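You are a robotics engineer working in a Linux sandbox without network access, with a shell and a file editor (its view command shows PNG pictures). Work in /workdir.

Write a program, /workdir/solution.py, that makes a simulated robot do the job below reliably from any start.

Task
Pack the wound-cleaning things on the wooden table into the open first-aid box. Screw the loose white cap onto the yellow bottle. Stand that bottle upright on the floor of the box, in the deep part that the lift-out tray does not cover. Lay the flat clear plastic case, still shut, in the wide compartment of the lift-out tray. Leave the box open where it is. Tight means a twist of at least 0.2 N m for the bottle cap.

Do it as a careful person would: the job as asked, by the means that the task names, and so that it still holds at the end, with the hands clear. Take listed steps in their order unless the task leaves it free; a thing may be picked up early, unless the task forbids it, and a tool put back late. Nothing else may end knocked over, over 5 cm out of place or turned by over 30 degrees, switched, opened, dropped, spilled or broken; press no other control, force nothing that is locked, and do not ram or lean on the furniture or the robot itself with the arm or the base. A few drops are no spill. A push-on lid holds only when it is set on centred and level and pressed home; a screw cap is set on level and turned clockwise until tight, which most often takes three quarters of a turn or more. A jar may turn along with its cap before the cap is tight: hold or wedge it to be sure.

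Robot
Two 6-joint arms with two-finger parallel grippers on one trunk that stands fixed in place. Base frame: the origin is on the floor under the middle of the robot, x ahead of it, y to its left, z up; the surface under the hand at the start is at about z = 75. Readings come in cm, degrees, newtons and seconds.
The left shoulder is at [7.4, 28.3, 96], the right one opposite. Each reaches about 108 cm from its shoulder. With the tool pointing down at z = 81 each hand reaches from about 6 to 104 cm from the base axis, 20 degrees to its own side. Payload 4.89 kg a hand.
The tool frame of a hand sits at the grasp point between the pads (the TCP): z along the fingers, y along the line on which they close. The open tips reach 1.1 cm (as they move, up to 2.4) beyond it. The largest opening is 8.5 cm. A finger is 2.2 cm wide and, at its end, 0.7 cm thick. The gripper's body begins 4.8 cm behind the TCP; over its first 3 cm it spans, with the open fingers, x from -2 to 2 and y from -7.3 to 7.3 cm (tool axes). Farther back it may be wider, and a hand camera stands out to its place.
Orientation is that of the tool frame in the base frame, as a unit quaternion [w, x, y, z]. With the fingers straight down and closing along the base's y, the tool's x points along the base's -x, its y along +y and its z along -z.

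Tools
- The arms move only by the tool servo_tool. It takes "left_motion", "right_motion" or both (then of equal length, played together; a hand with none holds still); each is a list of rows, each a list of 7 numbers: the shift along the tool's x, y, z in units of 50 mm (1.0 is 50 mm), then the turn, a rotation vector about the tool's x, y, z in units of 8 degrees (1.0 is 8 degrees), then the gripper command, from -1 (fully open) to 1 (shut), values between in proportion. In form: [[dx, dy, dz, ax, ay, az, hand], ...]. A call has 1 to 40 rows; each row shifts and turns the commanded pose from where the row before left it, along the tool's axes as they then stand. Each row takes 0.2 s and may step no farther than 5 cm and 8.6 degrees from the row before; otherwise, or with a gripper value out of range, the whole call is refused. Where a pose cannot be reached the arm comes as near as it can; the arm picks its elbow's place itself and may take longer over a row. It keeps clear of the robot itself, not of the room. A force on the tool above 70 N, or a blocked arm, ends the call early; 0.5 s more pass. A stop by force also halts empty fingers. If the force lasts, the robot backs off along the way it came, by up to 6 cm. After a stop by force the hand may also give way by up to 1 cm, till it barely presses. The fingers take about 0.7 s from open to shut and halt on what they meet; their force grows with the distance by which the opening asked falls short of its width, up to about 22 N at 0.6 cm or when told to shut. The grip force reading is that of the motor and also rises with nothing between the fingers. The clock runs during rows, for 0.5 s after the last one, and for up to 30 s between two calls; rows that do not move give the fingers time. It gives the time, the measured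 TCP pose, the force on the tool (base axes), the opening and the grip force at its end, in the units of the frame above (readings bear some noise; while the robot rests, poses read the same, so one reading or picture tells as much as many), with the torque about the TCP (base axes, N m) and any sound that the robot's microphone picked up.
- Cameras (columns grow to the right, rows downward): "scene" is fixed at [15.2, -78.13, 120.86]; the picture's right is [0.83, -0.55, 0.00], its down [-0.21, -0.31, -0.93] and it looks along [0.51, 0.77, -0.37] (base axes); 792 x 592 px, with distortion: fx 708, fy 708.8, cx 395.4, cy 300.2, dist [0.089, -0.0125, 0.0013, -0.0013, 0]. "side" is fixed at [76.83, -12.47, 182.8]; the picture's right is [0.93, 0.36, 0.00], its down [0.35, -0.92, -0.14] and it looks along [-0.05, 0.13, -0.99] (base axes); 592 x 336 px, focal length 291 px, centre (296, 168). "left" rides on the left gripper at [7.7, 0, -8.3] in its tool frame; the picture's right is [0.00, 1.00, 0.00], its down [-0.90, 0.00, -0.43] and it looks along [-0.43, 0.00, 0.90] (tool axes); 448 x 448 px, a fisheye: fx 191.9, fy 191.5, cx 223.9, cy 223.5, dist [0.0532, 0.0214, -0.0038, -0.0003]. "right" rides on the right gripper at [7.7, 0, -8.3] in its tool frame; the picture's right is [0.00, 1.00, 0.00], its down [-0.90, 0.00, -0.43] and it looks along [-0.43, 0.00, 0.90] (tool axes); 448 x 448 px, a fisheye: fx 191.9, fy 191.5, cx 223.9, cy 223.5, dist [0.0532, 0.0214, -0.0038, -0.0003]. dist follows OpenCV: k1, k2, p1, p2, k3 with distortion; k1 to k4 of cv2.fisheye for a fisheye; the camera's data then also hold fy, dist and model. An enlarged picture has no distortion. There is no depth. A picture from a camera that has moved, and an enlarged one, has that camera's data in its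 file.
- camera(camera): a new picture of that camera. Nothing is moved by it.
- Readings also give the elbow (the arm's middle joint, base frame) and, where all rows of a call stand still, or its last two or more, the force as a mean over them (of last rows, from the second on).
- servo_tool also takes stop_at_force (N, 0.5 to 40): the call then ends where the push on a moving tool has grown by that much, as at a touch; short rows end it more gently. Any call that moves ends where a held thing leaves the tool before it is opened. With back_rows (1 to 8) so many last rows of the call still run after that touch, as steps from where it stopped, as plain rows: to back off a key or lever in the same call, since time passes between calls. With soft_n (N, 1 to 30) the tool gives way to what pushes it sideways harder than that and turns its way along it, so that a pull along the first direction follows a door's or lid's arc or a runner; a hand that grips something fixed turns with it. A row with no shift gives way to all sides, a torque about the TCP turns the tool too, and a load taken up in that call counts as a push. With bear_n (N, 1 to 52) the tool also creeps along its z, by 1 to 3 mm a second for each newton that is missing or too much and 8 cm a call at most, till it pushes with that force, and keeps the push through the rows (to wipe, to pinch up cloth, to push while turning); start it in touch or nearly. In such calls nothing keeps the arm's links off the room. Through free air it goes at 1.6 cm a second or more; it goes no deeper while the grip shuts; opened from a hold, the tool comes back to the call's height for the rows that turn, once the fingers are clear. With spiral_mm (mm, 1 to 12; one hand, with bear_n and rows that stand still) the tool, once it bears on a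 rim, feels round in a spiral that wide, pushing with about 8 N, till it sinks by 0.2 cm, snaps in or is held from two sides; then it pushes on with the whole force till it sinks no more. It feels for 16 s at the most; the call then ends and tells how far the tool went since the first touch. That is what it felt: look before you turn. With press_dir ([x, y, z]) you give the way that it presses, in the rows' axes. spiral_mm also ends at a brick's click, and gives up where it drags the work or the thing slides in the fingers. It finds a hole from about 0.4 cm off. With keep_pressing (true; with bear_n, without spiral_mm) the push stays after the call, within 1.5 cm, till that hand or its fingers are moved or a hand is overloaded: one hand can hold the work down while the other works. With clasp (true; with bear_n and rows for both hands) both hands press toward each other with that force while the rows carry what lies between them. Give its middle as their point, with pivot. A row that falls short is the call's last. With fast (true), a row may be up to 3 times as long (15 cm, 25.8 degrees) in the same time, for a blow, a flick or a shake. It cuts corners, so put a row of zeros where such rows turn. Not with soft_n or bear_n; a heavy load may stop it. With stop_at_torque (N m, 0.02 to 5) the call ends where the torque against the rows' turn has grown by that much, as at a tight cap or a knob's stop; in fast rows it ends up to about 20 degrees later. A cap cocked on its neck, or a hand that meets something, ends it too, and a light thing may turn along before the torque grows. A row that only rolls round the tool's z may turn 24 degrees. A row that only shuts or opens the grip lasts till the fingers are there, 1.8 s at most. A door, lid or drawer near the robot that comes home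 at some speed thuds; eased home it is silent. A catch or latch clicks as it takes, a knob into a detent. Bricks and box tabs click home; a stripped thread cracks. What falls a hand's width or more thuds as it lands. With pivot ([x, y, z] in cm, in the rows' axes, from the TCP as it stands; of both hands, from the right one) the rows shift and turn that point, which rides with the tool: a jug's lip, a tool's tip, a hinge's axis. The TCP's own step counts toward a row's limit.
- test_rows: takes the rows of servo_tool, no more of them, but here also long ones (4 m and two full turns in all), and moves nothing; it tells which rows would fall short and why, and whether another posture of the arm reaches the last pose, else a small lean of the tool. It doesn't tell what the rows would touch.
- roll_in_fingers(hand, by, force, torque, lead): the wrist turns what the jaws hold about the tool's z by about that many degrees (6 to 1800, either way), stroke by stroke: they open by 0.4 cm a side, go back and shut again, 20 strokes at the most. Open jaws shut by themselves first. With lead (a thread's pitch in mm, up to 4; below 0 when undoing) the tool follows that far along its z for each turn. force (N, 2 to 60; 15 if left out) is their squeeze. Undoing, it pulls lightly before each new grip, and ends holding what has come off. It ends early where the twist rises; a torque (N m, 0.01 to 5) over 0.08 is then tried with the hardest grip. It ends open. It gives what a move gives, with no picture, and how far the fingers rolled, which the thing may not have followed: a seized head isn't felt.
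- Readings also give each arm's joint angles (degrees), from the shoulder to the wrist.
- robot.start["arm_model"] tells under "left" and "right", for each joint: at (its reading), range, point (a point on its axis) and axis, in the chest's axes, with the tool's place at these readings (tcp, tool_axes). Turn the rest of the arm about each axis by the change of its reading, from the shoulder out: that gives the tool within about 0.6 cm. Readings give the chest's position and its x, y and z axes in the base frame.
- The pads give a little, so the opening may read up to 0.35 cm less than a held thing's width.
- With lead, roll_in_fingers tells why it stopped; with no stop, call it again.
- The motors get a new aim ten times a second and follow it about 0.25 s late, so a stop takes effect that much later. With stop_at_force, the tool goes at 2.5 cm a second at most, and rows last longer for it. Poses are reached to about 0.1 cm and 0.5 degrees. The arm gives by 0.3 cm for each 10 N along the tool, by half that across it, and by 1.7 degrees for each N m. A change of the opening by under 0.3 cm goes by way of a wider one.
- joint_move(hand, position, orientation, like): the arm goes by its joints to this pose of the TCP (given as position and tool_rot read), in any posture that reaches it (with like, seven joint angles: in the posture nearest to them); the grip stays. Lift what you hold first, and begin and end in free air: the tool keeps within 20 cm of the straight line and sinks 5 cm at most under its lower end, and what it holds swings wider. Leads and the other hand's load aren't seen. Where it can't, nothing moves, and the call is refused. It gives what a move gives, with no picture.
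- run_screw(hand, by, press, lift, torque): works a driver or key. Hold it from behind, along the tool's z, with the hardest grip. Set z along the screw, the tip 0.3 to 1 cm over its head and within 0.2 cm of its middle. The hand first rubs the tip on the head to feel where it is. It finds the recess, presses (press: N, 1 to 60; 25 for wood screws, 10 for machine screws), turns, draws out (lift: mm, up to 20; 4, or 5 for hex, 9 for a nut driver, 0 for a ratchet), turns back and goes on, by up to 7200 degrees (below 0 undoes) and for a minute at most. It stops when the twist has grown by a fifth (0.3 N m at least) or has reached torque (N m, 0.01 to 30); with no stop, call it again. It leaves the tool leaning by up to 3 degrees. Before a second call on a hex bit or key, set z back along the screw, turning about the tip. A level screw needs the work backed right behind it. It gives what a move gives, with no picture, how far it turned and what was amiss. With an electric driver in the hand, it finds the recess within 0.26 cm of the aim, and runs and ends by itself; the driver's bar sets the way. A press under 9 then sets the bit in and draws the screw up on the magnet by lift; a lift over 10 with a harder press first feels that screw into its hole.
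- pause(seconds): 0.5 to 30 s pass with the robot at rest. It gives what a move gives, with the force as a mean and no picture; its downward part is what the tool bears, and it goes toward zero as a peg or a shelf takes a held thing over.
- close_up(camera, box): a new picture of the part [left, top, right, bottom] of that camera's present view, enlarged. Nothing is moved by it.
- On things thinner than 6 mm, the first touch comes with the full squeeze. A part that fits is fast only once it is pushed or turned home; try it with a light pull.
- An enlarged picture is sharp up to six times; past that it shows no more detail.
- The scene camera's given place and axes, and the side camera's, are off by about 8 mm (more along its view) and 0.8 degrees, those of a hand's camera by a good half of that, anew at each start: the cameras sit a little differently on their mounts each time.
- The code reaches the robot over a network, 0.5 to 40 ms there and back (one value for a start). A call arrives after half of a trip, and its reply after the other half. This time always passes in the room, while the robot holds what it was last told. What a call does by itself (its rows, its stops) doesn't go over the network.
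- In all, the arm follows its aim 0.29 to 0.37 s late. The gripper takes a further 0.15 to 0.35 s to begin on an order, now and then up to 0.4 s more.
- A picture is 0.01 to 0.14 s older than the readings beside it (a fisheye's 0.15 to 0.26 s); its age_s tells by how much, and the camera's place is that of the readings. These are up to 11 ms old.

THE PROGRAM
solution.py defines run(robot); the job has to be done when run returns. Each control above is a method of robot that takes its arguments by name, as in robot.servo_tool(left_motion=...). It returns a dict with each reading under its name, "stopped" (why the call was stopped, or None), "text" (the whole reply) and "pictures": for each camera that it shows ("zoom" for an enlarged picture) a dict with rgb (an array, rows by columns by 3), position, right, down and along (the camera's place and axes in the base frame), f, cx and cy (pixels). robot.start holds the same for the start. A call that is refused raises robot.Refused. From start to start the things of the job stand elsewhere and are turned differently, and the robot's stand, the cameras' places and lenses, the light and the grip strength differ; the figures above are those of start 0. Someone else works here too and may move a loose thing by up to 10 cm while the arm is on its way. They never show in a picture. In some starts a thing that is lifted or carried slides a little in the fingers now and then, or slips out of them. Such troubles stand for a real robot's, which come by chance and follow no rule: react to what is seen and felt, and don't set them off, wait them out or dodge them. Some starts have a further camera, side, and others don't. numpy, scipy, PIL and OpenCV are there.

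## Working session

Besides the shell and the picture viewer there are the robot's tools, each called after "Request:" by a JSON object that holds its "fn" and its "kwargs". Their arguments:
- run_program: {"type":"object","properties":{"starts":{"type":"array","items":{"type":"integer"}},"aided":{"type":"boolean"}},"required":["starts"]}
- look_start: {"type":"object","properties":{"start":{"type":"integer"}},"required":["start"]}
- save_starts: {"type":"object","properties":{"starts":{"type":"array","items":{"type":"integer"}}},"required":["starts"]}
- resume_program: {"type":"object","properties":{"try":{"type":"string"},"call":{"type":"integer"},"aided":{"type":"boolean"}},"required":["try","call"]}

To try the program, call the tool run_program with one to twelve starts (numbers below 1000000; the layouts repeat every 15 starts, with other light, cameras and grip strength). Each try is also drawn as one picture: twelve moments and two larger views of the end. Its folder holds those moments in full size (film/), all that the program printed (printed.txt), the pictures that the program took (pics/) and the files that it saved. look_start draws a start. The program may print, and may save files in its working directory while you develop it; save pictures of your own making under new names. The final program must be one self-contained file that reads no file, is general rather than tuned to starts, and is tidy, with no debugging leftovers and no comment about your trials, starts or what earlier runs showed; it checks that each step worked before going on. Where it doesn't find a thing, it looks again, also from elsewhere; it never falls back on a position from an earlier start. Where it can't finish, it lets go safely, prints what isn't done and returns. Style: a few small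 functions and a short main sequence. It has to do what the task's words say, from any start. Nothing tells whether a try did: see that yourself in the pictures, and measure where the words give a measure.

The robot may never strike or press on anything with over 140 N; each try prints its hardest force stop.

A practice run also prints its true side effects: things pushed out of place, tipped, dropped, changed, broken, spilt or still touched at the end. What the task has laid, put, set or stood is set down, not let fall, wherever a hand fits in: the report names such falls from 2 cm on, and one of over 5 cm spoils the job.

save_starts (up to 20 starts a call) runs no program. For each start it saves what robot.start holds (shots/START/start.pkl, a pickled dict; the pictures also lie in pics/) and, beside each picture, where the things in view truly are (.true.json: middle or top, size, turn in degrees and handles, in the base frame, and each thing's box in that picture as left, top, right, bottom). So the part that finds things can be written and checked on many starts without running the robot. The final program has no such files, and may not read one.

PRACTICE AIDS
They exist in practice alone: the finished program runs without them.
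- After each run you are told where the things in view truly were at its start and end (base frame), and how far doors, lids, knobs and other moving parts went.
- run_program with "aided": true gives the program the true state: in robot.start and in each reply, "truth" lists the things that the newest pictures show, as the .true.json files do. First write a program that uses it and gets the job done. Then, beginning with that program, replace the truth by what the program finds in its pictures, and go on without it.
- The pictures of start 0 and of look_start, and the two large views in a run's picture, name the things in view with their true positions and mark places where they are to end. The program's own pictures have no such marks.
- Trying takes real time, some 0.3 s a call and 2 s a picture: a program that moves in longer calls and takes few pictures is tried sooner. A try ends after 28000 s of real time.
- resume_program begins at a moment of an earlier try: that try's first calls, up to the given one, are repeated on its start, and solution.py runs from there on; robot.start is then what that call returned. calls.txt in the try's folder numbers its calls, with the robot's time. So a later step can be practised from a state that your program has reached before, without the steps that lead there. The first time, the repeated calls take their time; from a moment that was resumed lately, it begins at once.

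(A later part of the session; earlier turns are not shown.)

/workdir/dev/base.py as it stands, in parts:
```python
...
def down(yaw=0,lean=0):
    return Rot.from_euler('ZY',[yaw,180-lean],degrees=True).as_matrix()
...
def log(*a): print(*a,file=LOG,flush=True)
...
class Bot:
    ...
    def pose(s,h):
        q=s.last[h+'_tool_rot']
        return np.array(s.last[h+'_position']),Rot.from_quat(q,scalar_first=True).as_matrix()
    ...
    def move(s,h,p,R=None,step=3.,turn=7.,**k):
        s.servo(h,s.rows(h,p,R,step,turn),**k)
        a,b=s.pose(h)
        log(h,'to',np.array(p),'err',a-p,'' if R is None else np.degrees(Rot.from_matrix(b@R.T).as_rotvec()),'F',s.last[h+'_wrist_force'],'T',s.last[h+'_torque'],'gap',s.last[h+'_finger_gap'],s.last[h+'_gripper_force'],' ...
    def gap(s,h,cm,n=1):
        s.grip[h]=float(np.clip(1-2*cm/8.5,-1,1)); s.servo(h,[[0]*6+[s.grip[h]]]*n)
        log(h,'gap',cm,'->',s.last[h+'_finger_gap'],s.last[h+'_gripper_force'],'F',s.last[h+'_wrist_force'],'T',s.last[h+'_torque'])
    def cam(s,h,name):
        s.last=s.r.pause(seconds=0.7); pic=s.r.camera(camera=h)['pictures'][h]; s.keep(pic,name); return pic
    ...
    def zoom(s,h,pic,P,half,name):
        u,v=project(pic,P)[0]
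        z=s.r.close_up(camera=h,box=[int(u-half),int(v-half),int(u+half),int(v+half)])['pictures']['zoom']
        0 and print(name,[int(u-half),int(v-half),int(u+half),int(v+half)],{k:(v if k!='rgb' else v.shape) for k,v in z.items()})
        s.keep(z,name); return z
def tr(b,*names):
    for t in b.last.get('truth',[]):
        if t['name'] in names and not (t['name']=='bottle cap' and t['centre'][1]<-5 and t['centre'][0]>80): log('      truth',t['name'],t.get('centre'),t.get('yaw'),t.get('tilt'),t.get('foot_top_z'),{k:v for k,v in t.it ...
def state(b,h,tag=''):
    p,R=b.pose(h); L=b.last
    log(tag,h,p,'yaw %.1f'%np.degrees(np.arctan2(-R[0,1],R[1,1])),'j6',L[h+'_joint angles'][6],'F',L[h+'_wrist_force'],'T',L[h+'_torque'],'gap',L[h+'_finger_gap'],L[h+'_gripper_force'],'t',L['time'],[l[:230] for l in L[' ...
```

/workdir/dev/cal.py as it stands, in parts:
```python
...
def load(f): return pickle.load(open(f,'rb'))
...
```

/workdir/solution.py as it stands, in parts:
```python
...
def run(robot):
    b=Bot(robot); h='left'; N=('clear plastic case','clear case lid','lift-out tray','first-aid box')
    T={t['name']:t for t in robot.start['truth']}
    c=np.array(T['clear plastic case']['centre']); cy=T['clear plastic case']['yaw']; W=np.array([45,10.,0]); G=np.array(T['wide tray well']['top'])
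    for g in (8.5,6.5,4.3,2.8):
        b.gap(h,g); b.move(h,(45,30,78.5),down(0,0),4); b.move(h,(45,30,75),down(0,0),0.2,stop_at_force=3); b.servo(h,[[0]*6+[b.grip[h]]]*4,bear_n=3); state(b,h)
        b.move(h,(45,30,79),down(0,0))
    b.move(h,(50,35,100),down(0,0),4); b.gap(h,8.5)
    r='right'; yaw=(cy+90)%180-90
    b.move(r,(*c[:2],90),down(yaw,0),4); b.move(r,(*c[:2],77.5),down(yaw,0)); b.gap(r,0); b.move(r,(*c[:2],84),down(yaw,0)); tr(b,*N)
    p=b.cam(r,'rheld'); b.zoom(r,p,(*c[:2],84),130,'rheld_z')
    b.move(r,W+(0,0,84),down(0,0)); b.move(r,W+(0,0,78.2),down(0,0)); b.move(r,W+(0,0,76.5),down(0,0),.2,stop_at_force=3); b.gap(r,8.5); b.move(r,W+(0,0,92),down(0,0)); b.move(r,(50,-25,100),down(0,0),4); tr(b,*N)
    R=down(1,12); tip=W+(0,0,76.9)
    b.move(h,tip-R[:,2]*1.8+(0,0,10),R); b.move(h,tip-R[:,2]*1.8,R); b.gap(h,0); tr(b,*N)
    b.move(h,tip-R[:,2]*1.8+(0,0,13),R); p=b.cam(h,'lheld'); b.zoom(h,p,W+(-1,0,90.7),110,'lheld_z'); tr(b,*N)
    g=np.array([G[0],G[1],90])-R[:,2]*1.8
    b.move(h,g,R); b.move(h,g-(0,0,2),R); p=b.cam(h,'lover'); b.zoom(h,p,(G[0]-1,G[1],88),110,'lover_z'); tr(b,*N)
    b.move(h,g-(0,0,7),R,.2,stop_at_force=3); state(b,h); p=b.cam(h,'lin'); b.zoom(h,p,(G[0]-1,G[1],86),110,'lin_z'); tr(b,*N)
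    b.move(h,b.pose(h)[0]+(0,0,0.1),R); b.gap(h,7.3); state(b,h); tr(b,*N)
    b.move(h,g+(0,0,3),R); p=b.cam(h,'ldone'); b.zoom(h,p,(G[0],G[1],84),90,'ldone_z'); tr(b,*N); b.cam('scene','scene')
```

```bash
cd /workdir; ls runs/009_start6 runs/009_start6/film; cat runs/009_start6/printed.txt | head -40; cat runs/009_start6/calls.txt | cut -c1-200 | sed -n 20,40p; python3 -c "
import pickle
s=pickle.load(open('shots/0/start.pkl','rb'))
print(s.keys()); print(s['text'][:1500]); print(s['arm_model']['left'])
"; cat shots/0/pics/*scene*.true.json | head -c 5000
```

```text
runs/009_start6:
calls.txt
film
film.png
ldone.pkl
ldone.png
ldone_z.pkl
ldone_z.png
lheld.pkl
lheld.png
lheld_z.pkl
lheld_z.png
lin.pkl
lin.png
lin_z.pkl
lin_z.png
log.txt
lover.pkl
lover.png
lover_z.pkl
lover_z.png
pics
printed.txt
rheld.pkl
rheld.png
rheld_z.pkl
rheld_z.png
scene.pkl
scene.png
solution.py

runs/009_start6/film:
00_0s.png
01_13s.png
02_19s.png
03_31s.png
04_36s.png
05_47s.png
06_53s.png
07_63s.png
08_70s.png
09_87s.png
10_95s.png
11_100s.png
20 33.7 s servo_tool
21 36.0 s servo_tool
22 37.7 s servo_tool
23 41.1 s servo_tool
24 43.2 s servo_tool
25 45.4 s servo_tool
26 47.0 s servo_tool
27 48.2 s pause
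28 48.3 s camera
29 48.3 s close_up
30 53.3 s servo_tool
31 54.7 s servo_tool
32 56.7 s servo_tool
33 58.3 s servo_tool
34 60.4 s servo_tool
35 63.5 s servo_tool
36 66.6 s servo_tool
37 68.4 s servo_tool
38 70.3 s servo_tool
39 72.4 s servo_tool
40 73.6 s pause
dict_keys(['stopped', 'text', 'time', 'left_position', 'left_tool_rot', 'left_wrist_force', 'left_torque', 'left_finger_gap', 'left_gripper_force', 'left_joint angles', 'left_elbow', 'right_position', 'right_tool_rot', 'right_wrist_force', 'right_torque', 'right_finger_gap', 'right_gripper_force', 'right_joint angles', 'right_elbow', 'chest position', 'chest axes', 'pictures', 'arm_model'])
time: 0.0
left_position: [55.7, 33.45, 109.36]
left_tool_rot: [0.0, 0.0, 1.0, 0.0]
left_wrist_force: [0.6, 0.2, -1.4]
left_torque: [-0.05, 0.01, 0.0]
left_finger_gap: 8.54
left_gripper_force: 0.1
left_joint angles: [-5.7, -0.4, 0.0, 97.6, 97.2, 90.0, -5.7]
left_elbow: [5.79, 41.36, 138.88]
right_position: [54.2, -14.33, 111.8]
right_tool_rot: [0.0, 0.0, 1.0, 0.0]
right_wrist_force: [-0.3, 0.0, -0.2]
right_torque: [-0.03, -0.02, 0.03]
right_finger_gap: 8.49
right_gripper_force: 0.0
right_joint angles: [15.9, 6.5, 0.0, 86.8, 93.3, 90.0, 15.9]
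right_elbow: [10.58, -40.1, 138.2]
chest position: [0.01, -0.01, 96.0]
chest axes: [[1.0, -0.0002, 0.0], [0.0002, 1.0, 0.0], [0.0, 0.0, 1.0]]
{'at': [-5.67, -0.38, 0.0, 97.62, 97.24, 90.0, -5.68], 'range': [[-170.0, 170.0], [-95.0, 112.0], [0.0, 0.0], [2.0, 164.0], [-66.0, 273.0], [-170.0, 170.0], [-175.0, 175.0]], 'point': [[6.0, 42.0, 0.0], [7.36, 28.27, 0.0], [7.36, 28.27, 0.0], [5.79, 41.28, 42.5], [44.49, 45.12, 37.56], [45.74, 32.48, 37.56], [55.69, 33.46, 27.56]], 'axis': [[0.0, 0.0, -1.0], [-0.0987, 0.9951, 0.0], [0.0, 0.0, 0.0], [-0.0987, 0.9951, 0.0], [0.0987, -0.9951, 0.0], [0.9951, 0.0987, 0.0], [0.0, 0.0, 1.0]], 'slides': [False, False, False, False, False, False, False], 'tcp': [55.69, 33.46, 13.36], 'tool_axes': [[-1.0, 0.0002, 0.0], [0.0002, 1.0, 0.0], [0.0, 0.0, -1.0]]}
{"time_s": 0.0, "things": [{"name": "antiseptic bottle", "centre": [54.8, 4.3, 79.7], "size": [4.3, 4.2, 9.5], "yaw": -70.0, "tilt": 0, "foot_top_z": [75.0, 84.5], "box": [290, 302, 323, 372]}, {"name": "first-aid box well", "top": [90.6, 8.3, 75.3], "size": [10.0, 13.2], "yaw": -89.0}, {"name": "clear plastic case", "centre": [64.7, -42.4, 76.1], "size": [12.1, 6.2, 2.3], "yaw": -71.0, "tilt": 0, "foot_top_z": [75.0, 77.3], "box": [549, 462, 694, 557]}, {"name": "wide tray well", "top": [90.3, 21.4, 81.8], "size": [7.0, 13.6], "yaw": -89.0}, {"name": "bottle cap", "centre": [62.0, 22.9, 75.9], "size": [2.9, 2.8, 1.8], "yaw": -90.0, "tilt": 0, "foot_top_z": [75.0, 76.8], "box": [285, 302, 300, 317]}, {"name": "long wrapped bandage", "centre": [61.6, -1.6, 76.2], "corners": [[65.7, 3.0, 76.5], [63.5, 4.3, 76.0], [57.6, -6.2, 76.0], [59.8, -7.4, 76.0]], "top_z": 77.5, "box": [359, 336, 382, 389]}, {"name": "paper scrap", "centre": [67.8, -13.3, 75.4], "corners": [[69.3, -13.0, 75.5], [66.8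, -11.4, 75.0], [65.7, -13.9, 75.0], [68.9, -15.2, 75.0]], "top_z": 76.0, "box": [441, 382, 471, 396]}, {"name": "iodine swab sachet", "centre": [67.0, -23.1, 75.8], "corners": [[69.7, -21.5, 76.0], [65.9, -20.2, 75.7], [64.3, -24.7, 75.7], [68.1, -26.1, 75.9]], "top_z": 76.0, "box": [479, 405, 525, 431]}, {"name": "long gauze roll", "centre": [76.9, 34.0, 76.3], "corners": [[83.1, 35.9, 76.7], [81.4, 38.1, 76.4], [71.1, 32.2, 76.4], [72.2, 29.7, 75.8]], "top_z": 77.6, "box": [315, 257, 361, 290]}, {"name": "alcohol swab sachet", "centre": [67.5, -22.5, 75.2], "corners": [[70.3, -21.1, 75.2], [66.7, -19.5, 75.2], [64.7, -23.9, 75.1], [68.3, -25.5, 75.1]], "top_z": 75.2, "box": [481, 415, 522, 431]}, {"name": "alcohol swab sachet", "centre": [64.6, -27.3, 75.2], "corners": [[67.6, -26.4, 75.2], [64.3, -24.2, 75.2], [61.6, -28.1, 75.1], [64.9, -30.4, 75.1]], "top_z": 75.2, "box": [489, 433, 530, 458]}, {"name": "torn foil wrapper", "centre": [71.2, -6.9, 75.3], "corners": [[78.4, -7.8, 75.9], [69.2, 0.1, 75.0], [63.1, -5.9, 76.2], [73.6, -14.9, 77.0]], "top_z": 77.0, "box": [394, 350, 497, 380]}, {"name": "short gauze roll", "centre": [80.2, 29.2, 76.4], "corners": [[83.6, 29.9, 76.1], [77.6, 31.2, 76.4], [76.9, 28.6, 76.6], [82.8, 27.0, 76.1]], "top_z": 77.7, "box": [349, 267, 385, 286]}, {"name": "short wrapped bandage", "centre": [77.1, -15.5, 76.3], "corners": [[80.3, -14.6, 76.0], [74.3, -13.9, 76.5], [74.0, -16.4, 76.0], [80.0, -17.1, 76.0]], "top_z": 77.5, "box": [495, 356, 543, 384]}, {"name": "torn paper sleeve", "centre": [74.1, -3.6, 75.4], "corners": [[77.4, -5.8, 76.5], [75.4, -0.3, 76.0], [71.2, -1.2, 75.4], [73.0, -6.8, 75.9]], "top_z": 76.6, "box": [423, 337, 475, 359]}, {"name": "plaster tape roll", "centre": [84.7, 35.0, 76.2], "size": [3.6, 3.6, 2.5], "yaw":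 132.0, "tilt": 0, "foot_top_z": [75.0, 77.5], "box": [361, 256, 379, 269]}]}
```

```bash
cd /workdir; python3 - <<'E'
import json,glob
for s in range(15):
    T={}
    for f in glob.glob(f'shots/{s}/pics/*.true.json'):
        d=json.load(open(f)); d=d if isinstance(d,list) else d.get('things',d)
        for t in d:
            n=t['name']
            if n=='bottle cap' and t['centre'][0]>80: continue
            T[n]=t
    g=lambda n:(T[n]['centre'][:2],T[n].get('yaw')) if n in T else None
    print(s,'cap',g('bottle cap'),'bot',g('antiseptic bottle'),'case',g('clear plastic case'),'box',g('first-aid box'))
E
```

```text
0 cap ([62.0, 22.9], -90.0) bot ([54.8, 4.3], -70.0) case ([64.7, -42.4], -71.0) box None
1 cap ([62.0, 22.9], -90.0) bot ([55.7, 20.2], -43.0) case ([88.5, -27.7], -87.0) box None
2 cap ([62.0, 22.9], -90.0) bot ([66.5, 31.5], -134.0) case ([57.7, -15.5], -83.0) box None
3 cap ([62.0, 17.9], -90.0) bot ([56.4, 28.1], 130.0) case ([54.4, -27.0], 129.0) box None
4 cap ([57.0, 22.9], -90.0) bot ([50.7, 28.8], 147.0) case ([76.3, -28.7], 154.0) box None
5 cap ([62.0, 22.9], -90.0) bot ([68.5, 5.4], -172.0) case ([81.5, -28.3], 29.0) box None
6 cap ([67.0, 22.9], -90.0) bot ([80.7, 21.1], -77.0) case ([61.0, -41.6], 102.0) box None
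7 cap ([57.0, 22.9], -90.0) bot ([52.8, 11.5], -113.0) case ([57.6, -41.6], 57.0) box None
8 cap ([62.0, 22.9], -90.0) bot ([54.5, 19.3], 174.0) case ([64.2, -35.2], 139.0) box None
9 cap ([57.0, 27.9], -90.0) bot ([61.0, 36.6], 146.0) case ([74.6, -22.3], 111.0) box None
10 cap ([62.0, 22.9], -90.0) bot ([70.7, 16.5], -127.0) case ([55.3, -25.1], 107.0) box None
11 cap ([62.0, 22.9], -90.0) bot ([72.4, 7.4], 54.0) case ([70.7, -49.2], -174.0) box None
12 cap ([67.0, 17.9], -90.0) bot ([63.2, 2.4], 1.0) case ([69.0, -46.3], -163.0) box None
13 cap ([62.0, 17.9], -90.0) bot ([72.2, -1.7], -111.0) case ([73.4, -42.5], -157.0) box None
14 cap ([67.0, 17.9], -90.0) bot ([60.0, 28.7], -178.0) case ([79.5, -46.1], 76.0) box None
```

View /workdir/start0/pics/000_scene.png

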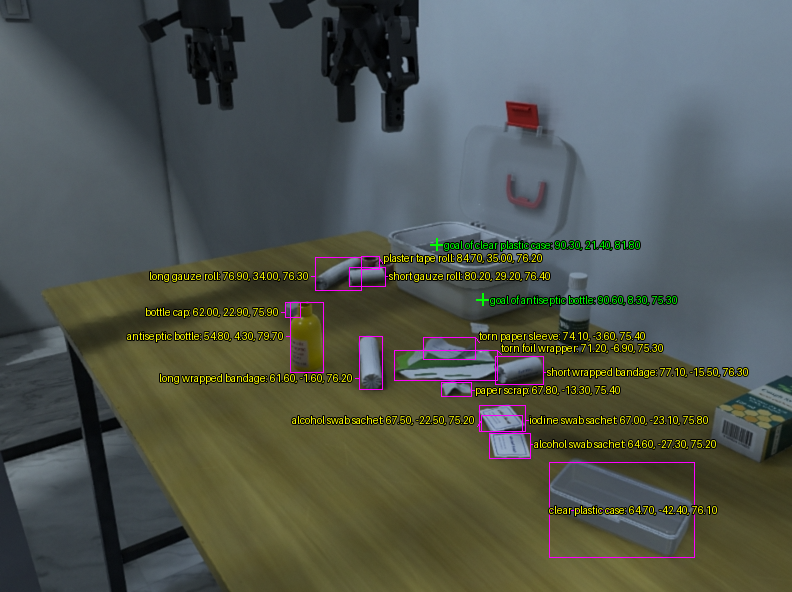

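```bash
cd /workdir; sed -n '/^def run/,$p' runs/008_start0/solution.py; ls runs/008_start0; cat runs/008_start0/log.txt 2>/dev/null | cut -c1-330 | tail -45
```

```text
def run(robot):
    b=Bot(robot); h='left'; N=('bottle cap','antiseptic bottle')
    T={t['name']:t for t in robot.start['truth']}
    c=np.array(T['bottle cap']['centre']); B=np.array(T['antiseptic bottle']['centre']); W=np.array([45,12.,0])
    b.move('right',(50,-20,100),down(-60,0),4)
    b.move(h,(*B[:2],92),down(0,0)); b.move(h,(*B[:2],81.8),down(0,0)); b.gap(h,0); b.move(h,(*B[:2],82.2),down(0,0))
    b.move(h,W+(0,0,82.2),down(0,0),1.5); b.move(h,W+(0,0,81),down(0,0),0.2,stop_at_force=3); b.gap(h,8.5); b.move(h,W+(0,0,95),down(0,0))
    b.gap(h,5.5); b.move(h,(*c[:2],88),down(57,0))
    R=down(-60,-77); d=np.array([*R[:2,2],0]); d/=np.linalg.norm(d)
    b.move('right',W-9*d+(0,0,92),R); b.move('right',W-9*d+(0,0,79),R);  b.move('right',W-0.8*d+(0,0,79),R); b.gap('right',0); tr(b,*N); log(b.last['right_joint angles'])
    b.move(h,(*c[:2],77.9),down(57,0)); b.gap(h,0); b.move(h,(*c[:2],92),down(57,0))
    R=down(120,0)
    b.move(h,W+(0,0,92),R); b.move(h,W+(0,0,88.3),R); tr(b,*N)
    p=b.cam(h,'over'); b.zoom(h,p,W+(0,0,84.5),60,'over_z'); p=b.cam('right','rover'); b.zoom('right',p,W+(0,0,84.5),60,'rover_z')
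    b.move(h,W+(0,0,85),R,0.2,stop_at_force=3); state(b,h); tr(b,*N)
    b.servo(h,[[0,0,0,0,0,0,1]]*8,bear_n=8); state(b,h); tr(b,*N)
    if b.pose(h)[0][2]>86.6:
        b.servo(h,[[0,0,0,0,0,0,1]]*2,bear_n=8,spiral_mm=4); state(b,h); tr(b,*N)
    p=b.cam('right','ron'); b.zoom('right',p,W+(0,0,84.5),60,'ron_z')
    for i in range(6):
        b.servo(h,[[0,0,0,0,0,1,1]]*6+[[0,0,0,0,0,0,1]]*2,bear_n=5,stop_at_torque=0.25); state(b,h); tr(b,*N)
        if b.last['stopped']: break
    else:
        b.gap(h,4.5); b.servo(h,[[0,0,0,0,0,-2.25,b.grip[h]]]*10); b.gap(h,0); state(b,h); tr(b,*N)
        for i in range(7):
            b.servo(h,[[0,0,0,0,0,.5,1]]*6+[[0,0,0,0,0,0,1]]*2,bear_n=5,stop_at_torque=0.25); state(b,h); tr(b,*N)
            if b.last['stopped']: break
    for i in range(6):
        b.servo(h,[[0,0,0,0,0,.25,1]]*2+[[0,0,0,0,0,0,1]]*4); state(b,h); tr(b,*N); log('   right T',b.last['right_torque'])
    p=b.cam('right','rend'); b.zoom('right',p,W+(0,0,84.5),60,'rend_z'); b.cam('scene','scene')
calls.txt
film
film.png
log.txt
over.pkl
over.png
over_z.pkl
over_z.png
pics
printed.txt
rend.pkl
rend.png
rend_z.pkl
rend_z.png
ron.pkl
ron.png
ron_z.pkl
ron_z.png
rover.pkl
rover.png
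rover_z.pkl
rover_z.png
scene.pkl
scene.png
solution.py
 left [45.1  11.85 86.09] yaw -120.1 j6 -97.8 F [-0.4, 4.7, 4.4] T [-0.01, 0.08, 0.01] gap 2.74 21.9 t 66.1 []
      truth antiseptic bottle [45.1, 11.8, 79.8] -70.0 1 [75.0, 84.6] {}
      truth bottle cap [45.0, 11.9, 84.0] 93.0 1 [83.1, 85.0] {}
 left [45.17 11.8  86.03] yaw -168.3 j6 -146.0 F [0.3, 3.0, 5.4] T [0.07, 0.11, 0.0] gap 2.74 21.8 t 68.3 []
      truth antiseptic bottle [45.0, 11.9, 79.8] -70.0 1 [75.0, 84.5] {}
      truth bottle cap [45.1, 11.9, 84.0] 45.0 1 [83.0, 84.9] {}
left gap 4.5 -> 4.5 0.0 F [-0.4, -0.1, -0.4] T [0.04, 0.02, 0.02]
left gap 0 -> 2.71 21.7 F [1.2, 1.7, 0.1] T [0.12, -0.04, 0.01]
 left [45.08 11.82 85.86] yaw 11.9 j6 34.4 F [1.2, 1.7, 0.1] T [0.12, -0.04, 0.01] gap 2.71 21.7 t 73.8 []
      truth antiseptic bottle [45.1, 11.9, 79.8] -70.0 1 [75.0, 84.5] {}
      truth bottle cap [45.1, 11.9, 84.0] 45.0 0 [83.1, 84.9] {}
 left [45.1  11.82 85.85] yaw -12.1 j6 10.2 F [-0.8, 1.8, 5.5] T [0.03, 0.03, 0.03] gap 2.71 22.1 t 76.1 []
      truth antiseptic bottle [45.1, 11.9, 79.8] -70.0 1 [75.0, 84.5] {}
      truth bottle cap [45.2, 11.9, 83.9] 21.0 1 [83.0, 84.9] {}
 left [45.12 11.78 85.83] yaw -36.3 j6 -13.8 F [-1.6, 1.5, 5.5] T [-0.02, 0.02, 0.11] gap 2.71 22.3 t 78.3 []
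      truth antiseptic bottle [45.1, 11.9, 79.8] -70.0 1 [75.0, 84.5] {}
      truth bottle cap [45.2, 11.8, 83.9] -3.0 1 [83.0, 84.9] {}
STOP stopped in row 6 (left hand): the torque grew by the amount asked; the commanded pose is now the measured one
 left [45.11 11.78 85.83] yaw -54.5 j6 -32.2 F [0.8, -0.1, 0.6] T [-0.07, 0.01, -0.09] gap 2.71 21.4 t 80.3 ['stopped in row 6 (left hand): the torque grew by the amount asked; the commanded pose is now the measured one']
      truth antiseptic bottle [45.1, 11.9, 79.8] -70.0 1 [75.0, 84.6] {}
      truth bottle cap [45.2, 11.8, 83.9] -22.0 1 [83.0, 84.9] {}
 left [45.16 11.76 85.83] yaw -57.5 j6 -35.3 F [0.5, 0.1, 0.0] T [-0.07, -0.1, 0.37] gap 2.71 22.2 t 82.2 []
      truth antiseptic bottle [45.1, 11.8, 79.8] -71.0 1 [75.0, 84.6] {}
      truth bottle cap [45.3, 11.7, 83.9] -25.0 1 [83.0, 84.9] {}
   right T [0.01, 0.05, -0.4]
 left [45.16 11.76 85.83] yaw -61.4 j6 -39.2 F [-0.3, -0.2, 0.2] T [-0.02, -0.03, 0.36] gap 2.71 21.6 t 84.0 []
      truth antiseptic bottle [45.2, 11.8, 79.8] -71.0 1 [75.0, 84.6] {}
      truth bottle cap [45.3, 11.7, 83.9] -29.0 1 [83.0, 84.9] {}
   right T [-0.01, 0.05, -0.38]
 left [45.14 11.78 85.84] yaw -65.4 j6 -43.2 F [0.1, -0.4, -0.5] T [-0.01, 0.01, 0.43] gap 2.74 21.7 t 85.8 []
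      truth antiseptic bottle [45.2, 11.8, 79.8] -71.0 1 [75.0, 84.6] {}
      truth bottle cap [45.3, 11.7, 83.9] -29.0 1 [83.0, 84.9] {}
   right T [0.04, -0.02, -0.42]
 left [45.15 11.78 85.83] yaw -69.6 j6 -47.4 F [-0.9, 0.0, -0.1] T [-0.03, 0.02, 0.35] gap 2.74 22.2 t 87.6 []
      truth antiseptic bottle [45.2, 11.8, 79.8] -71.0 1 [75.0, 84.6] {}
      truth bottle cap [45.3, 11.7, 83.9] -29.0 1 [83.0, 84.9] {}
   right T [0.01, -0.03, -0.37]
 left [45.13 11.79 85.83] yaw -73.5 j6 -51.3 F [-0.3, 1.3, 0.0] T [-0.07, 0.07, 0.27] gap 2.72 21.6 t 89.5 []
      truth antiseptic bottle [45.1, 11.8, 79.8] -71.0 1 [75.0, 84.6] {}
      truth bottle cap [45.3, 11.7, 83.9] -29.0 1 [83.0, 84.9] {}
   right T [0.08, -0.04, -0.3]
 left [45.15 11.79 85.83] yaw -77.5 j6 -55.3 F [-0.8, -0.2, 1.2] T [-0.01, 0.05, 0.31] gap 2.72 21.8 t 91.3 []
      truth antiseptic bottle [45.2, 11.8, 79.8] -71.0 1 [75.0, 84.6] {}
      truth bottle cap [45.3, 11.7, 83.9] -29.0 1 [83.0, 84.9] {}
   right T [0.05, -0.03, -0.34]
```

```bash
cd /workdir; cat > /tmp/e4.py <<'E'
from scipy import ndimage as ndi, sparse
from scipy.sparse.csgraph import dijkstra
class Slip(Exception): pass
NAMES={'bottle':'antiseptic bottle','cap':'bottle cap','case':'clear plastic case'}
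class Bot2(Bot):
    def __init__(s,robot):
        super().__init__(robot); s.T={}; s.held=None; s.upd()
    def upd(s):
        for t in s.last.get('truth',[]):
            n=t['name']
            if n=='bottle cap' and 'centre' in t and t['centre'][2]>84.9 and t['centre'][1]<-5 and t['centre'][0]>80: n='other cap'
            if n in NAMES.values() and n in s.T and np.linalg.norm(np.subtract(s.T[n]['centre'],t['centre']))>.5 and not s.held: log('   MOVED',n,s.T[n]['centre'],t['centre'],s.T[n]['yaw'],t['yaw'],t['tilt'],'t',s.last['time'])
            s.T[n]=t
        if s.held:
            h,n=s.held; t=s.T[NAMES[n]]; p,R=s.pose(h); log('      held',n,R.T@(t['centre']-p),'yaw',t['yaw'],'tilt',t['tilt'],'z',t['foot_top_z'],'t',s.last['time'],'gap',s.last[h+'_finger_gap'])
    def servo(s,h,rows,**k):
        for i in range(0,len(rows),40):
            s.last=s.r.servo_tool(**{h+'_motion':rows[i:i+40]},**k); s.upd()
            if s.last['stopped']:
                log('STOP',s.last['stopped'][:90])
                if 'left the tool' in s.last['stopped']: raise Slip
                break
        return s.last
    def at(s,n): return np.array([*s.T[NAMES[n]]['centre'][:2],0])
    def look(s,h,name):
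        s.cam(h,name); s.last=s.r.pause(seconds=.5); s.upd()
    def clear(s,skip):
        M=np.zeros((140,220),np.uint8); px=lambda P:np.round((np.array(P)[:,1::-1]-(-60,30))*2).astype(np.int32)
        for n,t in s.T.items():
            if n in skip or 'centre' not in t or t['centre'][2]>84: continue
            if 'corners' in t: cv2.fillPoly(M,[px(t['corners'])],1)
            elif 'size' in t and 'yaw' in t:
                a=np.radians(t['yaw']); P=np.array([[1,1],[-1,1],[-1,-1],[1,-1]])*t['size'][:2]/2@[[np.cos(a),np.sin(a)],[-np.sin(a),np.cos(a)]]+t['centre'][:2]; cv2.fillPoly(M,[px(P)],1)
        M[:12]=1
        return ndi.distance_transform_edt(M==0)/2
    def path(s,a,b,radius,skip):
        C=s.clear(skip); cost=1+3*np.maximum(radius+2-C,0)**2; idx=np.arange(C.size).reshape(C.shape); I=[];J=[];V=[]
        for dx,dy in ((0,1),(1,0),(1,1),(1,-1)):
            A=idx[1:-1,1:-1].ravel(); B=A+dx*C.shape[1]+dy; I+=[A];J+=[B];V+=[np.hypot(dx,dy)*(cost.flat[A]+cost.flat[B])]
        cell=lambda p:idx[int(round((p[0]-30)*2)),int(round((p[1]+60)*2))]
        _,pre=dijkstra(sparse.csr_matrix((np.concatenate(V),(np.concatenate(I),np.concatenate(J))),shape=(C.size,)*2),False,cell(b),True)
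        P=[cell(a)]
        while P[-1]!=cell(b): P.append(pre[P[-1]])
        log('path clearance',C.flat[P].min())
        P=np.array(np.unravel_index(P,C.shape)).T/2+(30,-60); P=ndi.gaussian_filter1d(P,3,axis=0,mode='nearest')
        return [*P[5:-3:5],np.array(b[:2])]
    def follow(s,h,P,z,R1):
        p,R0=s.pose(h); rv=Rot.from_matrix(R0.T@R1).as_rotvec()
        n=max(len(P),int(np.degrees(np.linalg.norm(rv))/7)+1); P=np.array([p[:2],*P]); t=np.linspace(0,len(P)-1,n+1)
        Q=np.c_[np.interp(t,range(len(P)),P[:,0]),np.interp(t,range(len(P)),P[:,1]),np.r_[p[2],np.full(n,z)]]
        rows=[[*map(float,(R0@Rot.from_rotvec(rv*i/n).as_matrix()).T@(Q[i+1]-Q[i])/5),*map(float,np.degrees(rv)/n/8),s.grip[h]] for i in range(n)]
        for i in range(0,n,6): s.servo(h,rows[i:i+6])
def take(b,h,n,z,R,gap,hover=92):
    b.gap(h,gap); off=lambda:b.at(n)+(0,0,z)
    for k in range(3):
        c=off(); b.move(h,(*c[:2],hover),R,4); b.look(h,f'{n}_hover{int(b.last["time"])}')
        if np.linalg.norm(off()-c)<.5: break
    b.move(h,c,R); b.gap(h,0)
def put(b,h,gap,low):
    p,R=b.pose(h); b.move(h,p-(0,0,low),R,.25,stop_at_force=3); b.held=None; b.gap(h,gap)
def job(b):
    h='left'; r='right'; W=np.array([45,12.,0]); N=('bottle cap','antiseptic bottle')
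    b.move(r,(50,-25,100),down(-60,0),4)
    take(b,h,'bottle',81.8,down(),8.5,95); b.held=h,'bottle'; b.move(h,b.pose(h)[0]+(0,0,.5),down())
    b.follow(h,b.path(b.at('bottle'),W,2.1,[NAMES['bottle']]),82.3,down(30)); put(b,h,8.5,1.5); b.move(h,W+(0,0,95),down(30))
    b.move(h,b.at('cap')+(0,0,95),down(57,0))
    R=down(-60,-77); d=np.array([*R[:2,2],0]); d/=np.linalg.norm(d); W=b.at('bottle')
    b.move(r,W-9*d+(0,0,92),R); b.move(r,W-9*d+(0,0,79),R); b.look(r,'hold'); W=b.at('bottle'); b.move(r,W-0.8*d+(0,0,79),R); b.gap(r,0); tr(b,*N)
    R=down((b.T['bottle cap']['yaw']+147+90)%180-90+0,0)
    take(b,h,'cap',77.9,R,5.5,88); b.held=h,'cap'; b.move(h,b.pose(h)[0]+(0,0,3.3),R)
    W=b.at('bottle'); u=b.pose(h)[0]*(1,1,0)-W; u/=np.linalg.norm(u)
    R=down(120,0); b.move(h,W+u*10+(0,0,81.2),None); b.move(h,W+u*10+(0,0,89),None); b.move(h,W+(0,0,89),R); b.move(h,W+(0,0,88),R)
    p=b.cam(r,'rover'); b.zoom(r,p,W+(0,0,84.5),60,'rover_z')
    b.move(h,W+(0,0,85),R,0.2,stop_at_force=3); state(b,h)
    b.servo(h,[[0,0,0,0,0,0,1]]*2,bear_n=8,spiral_mm=4); state(b,h); b.held=None; tr(b,*N)
    b.servo(h,[[0,0,0,0,0,1,1]]*34,bear_n=5,stop_at_torque=0.25); state(b,h); tr(b,*N)
    for i in range(3):
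        if b.last['stopped']: break
        b.gap(h,4.5); b.servo(h,[[0,0,0,0,0,-2.25,b.grip[h]]]*10); b.gap(h,0)
        b.servo(h,[[0,0,0,0,0,.75,1]]*30,bear_n=5,stop_at_torque=0.25); state(b,h); tr(b,*N)
    for i in range(3):
        b.servo(h,[[0,0,0,0,0,.25,1]]*2+[[0,0,0,0,0,0,1]]*4); state(b,h); log('   right T',b.last['right_torque'])
    tr(b,*N); b.gap(h,5.5); b.move(h,W+(0,0,95),None); b.move(h,W+(0,0,95),down(0,0)); b.gap(r,8.5); R=b.pose(r)[1]; b.move(r,W-9*d+(0,0,79),R); b.move(r,W-12*d+(0,0,95),R); b.move(r,(50,-25,100),down(0,0),4)
    b.move(h,(76,14,100),down(0,10),4); b.look(h,'box')
    G=np.array(b.T['first-aid box well']['top'])*(1,1,0)-(1.5,0,0); R=down(-10,22)
    take(b,h,'bottle',85.4,R,5.5,92) if 0 else None
    b.gap(h,5.5); b.move(h,b.at('bottle')+(0,0,95),R); b.look(h,'capped'); tip=b.at('bottle')+(0,0,83.95); off=-R[:,2]*1.6
    b.move(h,tip+off+(0,0,5),R); b.move(h,tip+off,R); b.gap(h,0); b.held=h,'bottle'; z=tip[2]+off[2]; b.move(h,tip+off+(0,0,.6),R)
    F=G-(12.5,0,0); b.follow(h,b.path(tip,F+off*(1,1,0),2.1,[NAMES['bottle'],'bottle cap']),z+.6,R)
    b.move(h,F+off*(1,1,0)+(0,0,z+12),R); b.move(h,G+off*(1,1,0)+(0,0,z+12),R); b.look(h,'bover'); b.move(h,G+off*(1,1,0)+(0,0,z+2),R); put(b,h,5,3); tr(b,*N)
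    b.move(h,b.pose(h)[0]+(0,0,8),R); b.look(h,'bdone'); b.move(h,(60,30,100),down(0,0),4); tr(b,*N)
    N=('clear plastic case','clear case lid','lift-out tray','first-aid box'); W=np.array([45,8.,0])
    yaw=lambda:(b.T[NAMES['case']]['yaw']+90)%180-90
    b.move(r,b.at('case')+(0,0,95),down(yaw(),0),4); b.look(r,'case')
    take(b,r,'case',77.5,down(yaw(),0),8.5); b.held=r,'case'; b.move(r,b.pose(r)[0]+(0,0,3.2),None)
    b.follow(r,b.path(b.at('case'),W,5,[NAMES['case'],'clear case lid']),80.7,down(0,0)); b.move(r,W+(0,0,78.2),down(0,0)); put(b,r,8.5,2); b.move(r,W+(0,0,92),down(0,0)); b.move(r,(50,-25,100),down(0,0),4)
    b.gap(h,8.5); b.move(h,W+(0,0,92),down(0,12)); b.look(h,'case2')
    R=down(yaw(),12); tip=b.at('case')+(0,0,76.75); off=-R[:,2]*1.74
    b.move(h,tip+off+(0,0,6),R); b.move(h,tip+off,R); b.gap(h,0); b.held=h,'case'; b.move(h,tip+off+(0,0,3.2),R)
    G=np.array(b.T['wide tray well']['top'])*(1,1,0); R=down(b.T['wide tray well']['yaw']+90,12); off=-R[:,2]*1.74; F=G-(17,0,0); o=off*(1,1,0)
    b.follow(h,b.path(tip,F+o,4,[NAMES['case'],'clear case lid']),76.75+off[2]+3.2,R)
    b.move(h,F+off+(0,0,88.5),R); b.move(h,G+off+(0,0,88.5),R); p=b.cam(h,'lover'); b.zoom(h,p,(G[0]-1,G[1],87),110,'lover_z')
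    b.move(h,G+off+(0,0,85.1),R,.3,stop_at_force=3); state(b,h); p=b.cam(h,'lin'); b.zoom(h,p,(G[0]-1,G[1],86),110,'lin_z'); tr(b,*N)
    b.held=None; b.gap(h,7.3); state(b,h); tr(b,*N)
    b.move(h,G+off+(0,0,95),R); p=b.cam(h,'ldone'); b.zoom(h,p,(G[0],G[1],84),90,'ldone_z'); tr(b,*N)
def run(robot):
    b=Bot2(robot)
    try: job(b); print('done',b.last['time'])
    except Slip:
        h,n=b.held; print('slip',h,n,b.last['time'],b.pose(h)[0]); b.held=None; b.move(h,b.pose(h)[0]+(0,0,8),None); b.look(h,'slipped'); b.look('scene','scene'); print(b.T[NAMES[n]])
E
cat dev/base.py /tmp/e4.py > solution.py; python3 -c "import ast;ast.parse(open('solution.py').read())"; rm -f log.txt
```

```text
(no output)
```

Request:
{"fn": "run_program", "kwargs": {"starts": [0,6], "aided": true}}

```text
start 0: the program crashed; ended at 180 s after 110 calls; force stops 0; side effects: swab case lid is still touched; picture: runs/010_start0/film.png
truly, at the start (base frame, cm): antiseptic bottle middle [54.8, 4.3, 79.7], turned -70.0 degrees; first-aid box well top [90.6, 8.3, 75.3], turned -89.0 degrees; clear plastic case middle [64.7, -42.4, 76.1], turned -71.0 degrees; wide tray well top [90.3, 21.4, 81.8], turned -89.0 degrees; bottle cap middle [62.0, 22.9, 75.9], turned -90.0 degrees; long wrapped bandage middle [61.6, -1.6, 76.2]; paper scrap middle [67.8, -13.3, 75.4]; iodine swab sachet middle [67.0, -23.1, 75.8]; long gauze roll middle [76.9, 34.0, 76.3]; alcohol swab sachet middle [67.5, -22.5, 75.2]; alcohol swab sachet middle [64.6, -27.3, 75.2]; torn foil wrapper middle [71.2, -6.9, 75.3]; short gauze roll middle [80.2, 29.2, 76.4]; short wrapped bandage middle [77.1, -15.5, 76.3]; torn paper sleeve middle [74.1, -3.6, 75.4]; plaster tape roll middle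 [84.7, 35.0, 76.2], turned 132.0 degrees
truly, at the end (base frame, cm): antiseptic bottle middle [89.2, 8.2, 80.0], turned -39.0 degrees; first-aid box well top [90.6, 8.3, 75.3], turned -89.0 degrees; clear plastic case middle [44.7, 10.3, 76.1], turned 0.0 degrees; wide tray well top [90.3, 21.3, 81.8], turned -89.0 degrees; clear case lid middle [44.7, 10.3, 77.7], turned to -0.0 degrees (shut 0.0, open 95.0); long wrapped bandage middle [61.6, -1.6, 76.2]; alcohol swab sachet middle [64.6, -27.3, 75.2]; iodine swab sachet middle [67.0, -23.1, 75.8]; alcohol swab sachet middle [67.5, -22.5, 75.2]; torn foil wrapper middle [71.2, -6.9, 75.3]; paper scrap middle [67.8, -13.3, 75.4]; torn paper sleeve middle [74.1, -3.6, 75.4]; short wrapped bandage middle [77.1, -15.5, 76.3]; paper scrap middle [83.7, 0.4, 75.3]; short gauze roll middle [80.2, 29.2, 76.4]; long gauze roll middle [76.9, 34.0, 76.3]
truly, parts that move: clear case lid turns from 0 (shut) to 95 (open) degrees: -0 at the start, -0 to -0 on the way, -0 at the end; red latch turns from 0 (shut) to 70 (open) degrees: 70.1 at the start, 70.1 to 70.1 on the way, 70.1 at the end; first-aid box lid turns from 0 (shut) to 90 (open) degrees: 96.8 at the start, 96.8 to 96.8 on the way, 96.8 at the end; red carry handle turns from 0 (shut) to 90 (open) degrees: 0.4 at the start, 0.4 to 0.5 on the way, 0.5 at the end
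Traceback (most recent call last):
  File "solution.py", line 167, in run
    try: job(b); print('done',b.last['time'])
         ~~~^^^
  File "solution.py", line 158, in job
    b.move(h,tip+off+(0,0,6),R); b.move(h,tip+off,R); b.gap(h,0); b.held=h,'case'; b.move(h,tip+off+(0,0,3.2),R)
                                                      ~~~~~^^^^^
  File "solution.py", line 43, in gap
    s.grip[h]=float(np.clip(1-2*cm/8.5,-1,1)); s.servo(h,[[0]*6+[s.grip[h]]]*n)
                                               ~~~~~~~^^^^^^^^^^^^^^^^^^^^^^^^^
  File "solution.py", line 80, in servo
    if 'left the tool' in s.last['stopped']: raise Slip
                                             ^^^^^^^^^^
<run_path>.Slip

During handling of the above exception, another exception occurred:

Traceback (most recent call last):
  File "solution.py", line 169, in run
    h,n=b.held; print('slip',h,n,b.last['time'],b.pose(h)[0]); b.held=None; b.move(h,b.pose(h)[0]+(0,0,8),None); b.look(h,'slipped'); b.look('scene','scene'); print(b.T[NAMES[n]])
    ^^^
TypeError: cannot unpack non-iterable NoneType object

start 6: the program ran to its end; ended at 167 s after 104 calls; force stops 0; side effects: none; picture: runs/010_start6/film.png
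truly, at the start (base frame, cm): antiseptic bottle middle [80.7, 21.1, 79.7], turned -77.0 degrees; first-aid box well top [95.6, 8.3, 75.3], turned -89.0 degrees; clear plastic case middle [61.0, -41.6, 76.1], turned 102.0 degrees; wide tray well top [95.3, 21.4, 81.8], turned -89.0 degrees; bottle cap middle [67.0, 22.9, 75.9], turned -90.0 degrees; long gauze roll middle [81.9, 34.0, 76.3]; short gauze roll middle [85.2, 29.2, 76.4]; plaster tape roll middle [89.7, 35.0, 76.2], turned 132.0 degrees; long wrapped bandage middle [66.6, -1.6, 76.2]; plaster tape roll middle [90.4, 30.8, 76.2], turned 132.0 degrees; paper scrap middle [72.8, -13.3, 75.4]; iodine swab sachet middle [72.0, -23.1, 75.8]; alcohol swab sachet middle [72.5, -22.5, 75.2]; lift-out tray middle [95.4, 19.4, 83.1], turned -89.0 degrees; alcohol swab sachet middle [69.6, -27.3, 75.2]; torn foil wrapper middle [76.2, -6.9, 75.3]
truly, at the end (base frame, cm): antiseptic bottle middle [94.2, 8.2, 80.0], turned -47.0 degrees; first-aid box well top [95.6, 8.3, 75.3], turned -89.0 degrees; clear plastic case middle [57.8, -39.1, 76.1], turned 114.0 degrees; wide tray well top [95.3, 21.3, 81.8], turned -89.0 degrees; clear case lid middle [57.8, -39.1, 77.8], turned to -0.0 degrees (shut 0.0, open 95.0); alcohol swab sachet middle [69.6, -27.3, 75.2]; iodine swab sachet middle [72.0, -23.1, 75.8]; alcohol swab sachet middle [72.5, -22.5, 75.2]; paper scrap middle [72.8, -13.3, 75.4]; long gauze roll middle [81.9, 34.0, 76.3]; short gauze roll middle [85.2, 29.2, 76.4]; long wrapped bandage middle [66.6, -1.6, 76.2]; torn foil wrapper middle [76.2, -6.9, 75.3]; plaster tape roll middle [89.7, 35.0, 76.2], turned 132.0 degrees; plaster tape roll middle [90.4, 30.8, 76.2], turned 132.0 degrees; short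 wrapped bandage middle [82.1, -15.5, 76.3]
truly, parts that move: clear case lid turns from 0 (shut) to 95 (open) degrees: -0 at the start, -0 to -0 on the way, -0 at the end; first-aid box lid turns from 0 (shut) to 90 (open) degrees: 96.8 at the start, 96.8 to 96.8 on the way, 96.8 at the end; red latch turns from 0 (shut) to 70 (open) degrees: 70.1 at the start, 70.1 to 70.1 on the way, 70.1 at the end; red carry handle turns from 0 (shut) to 90 (open) degrees: 0.4 at the start, 0.4 to 0.5 on the way, 0.5 at the end
slip right case 161.0 [ 47.67 -28.12  80.76]
{'name': 'clear plastic case', 'centre': [57.8, -39.1, 76.1], 'size': [12.1, 6.2, 2.3], 'yaw': 114.0, 'tilt': 0, 'foot_top_z': [75.0, 77.3]}
```

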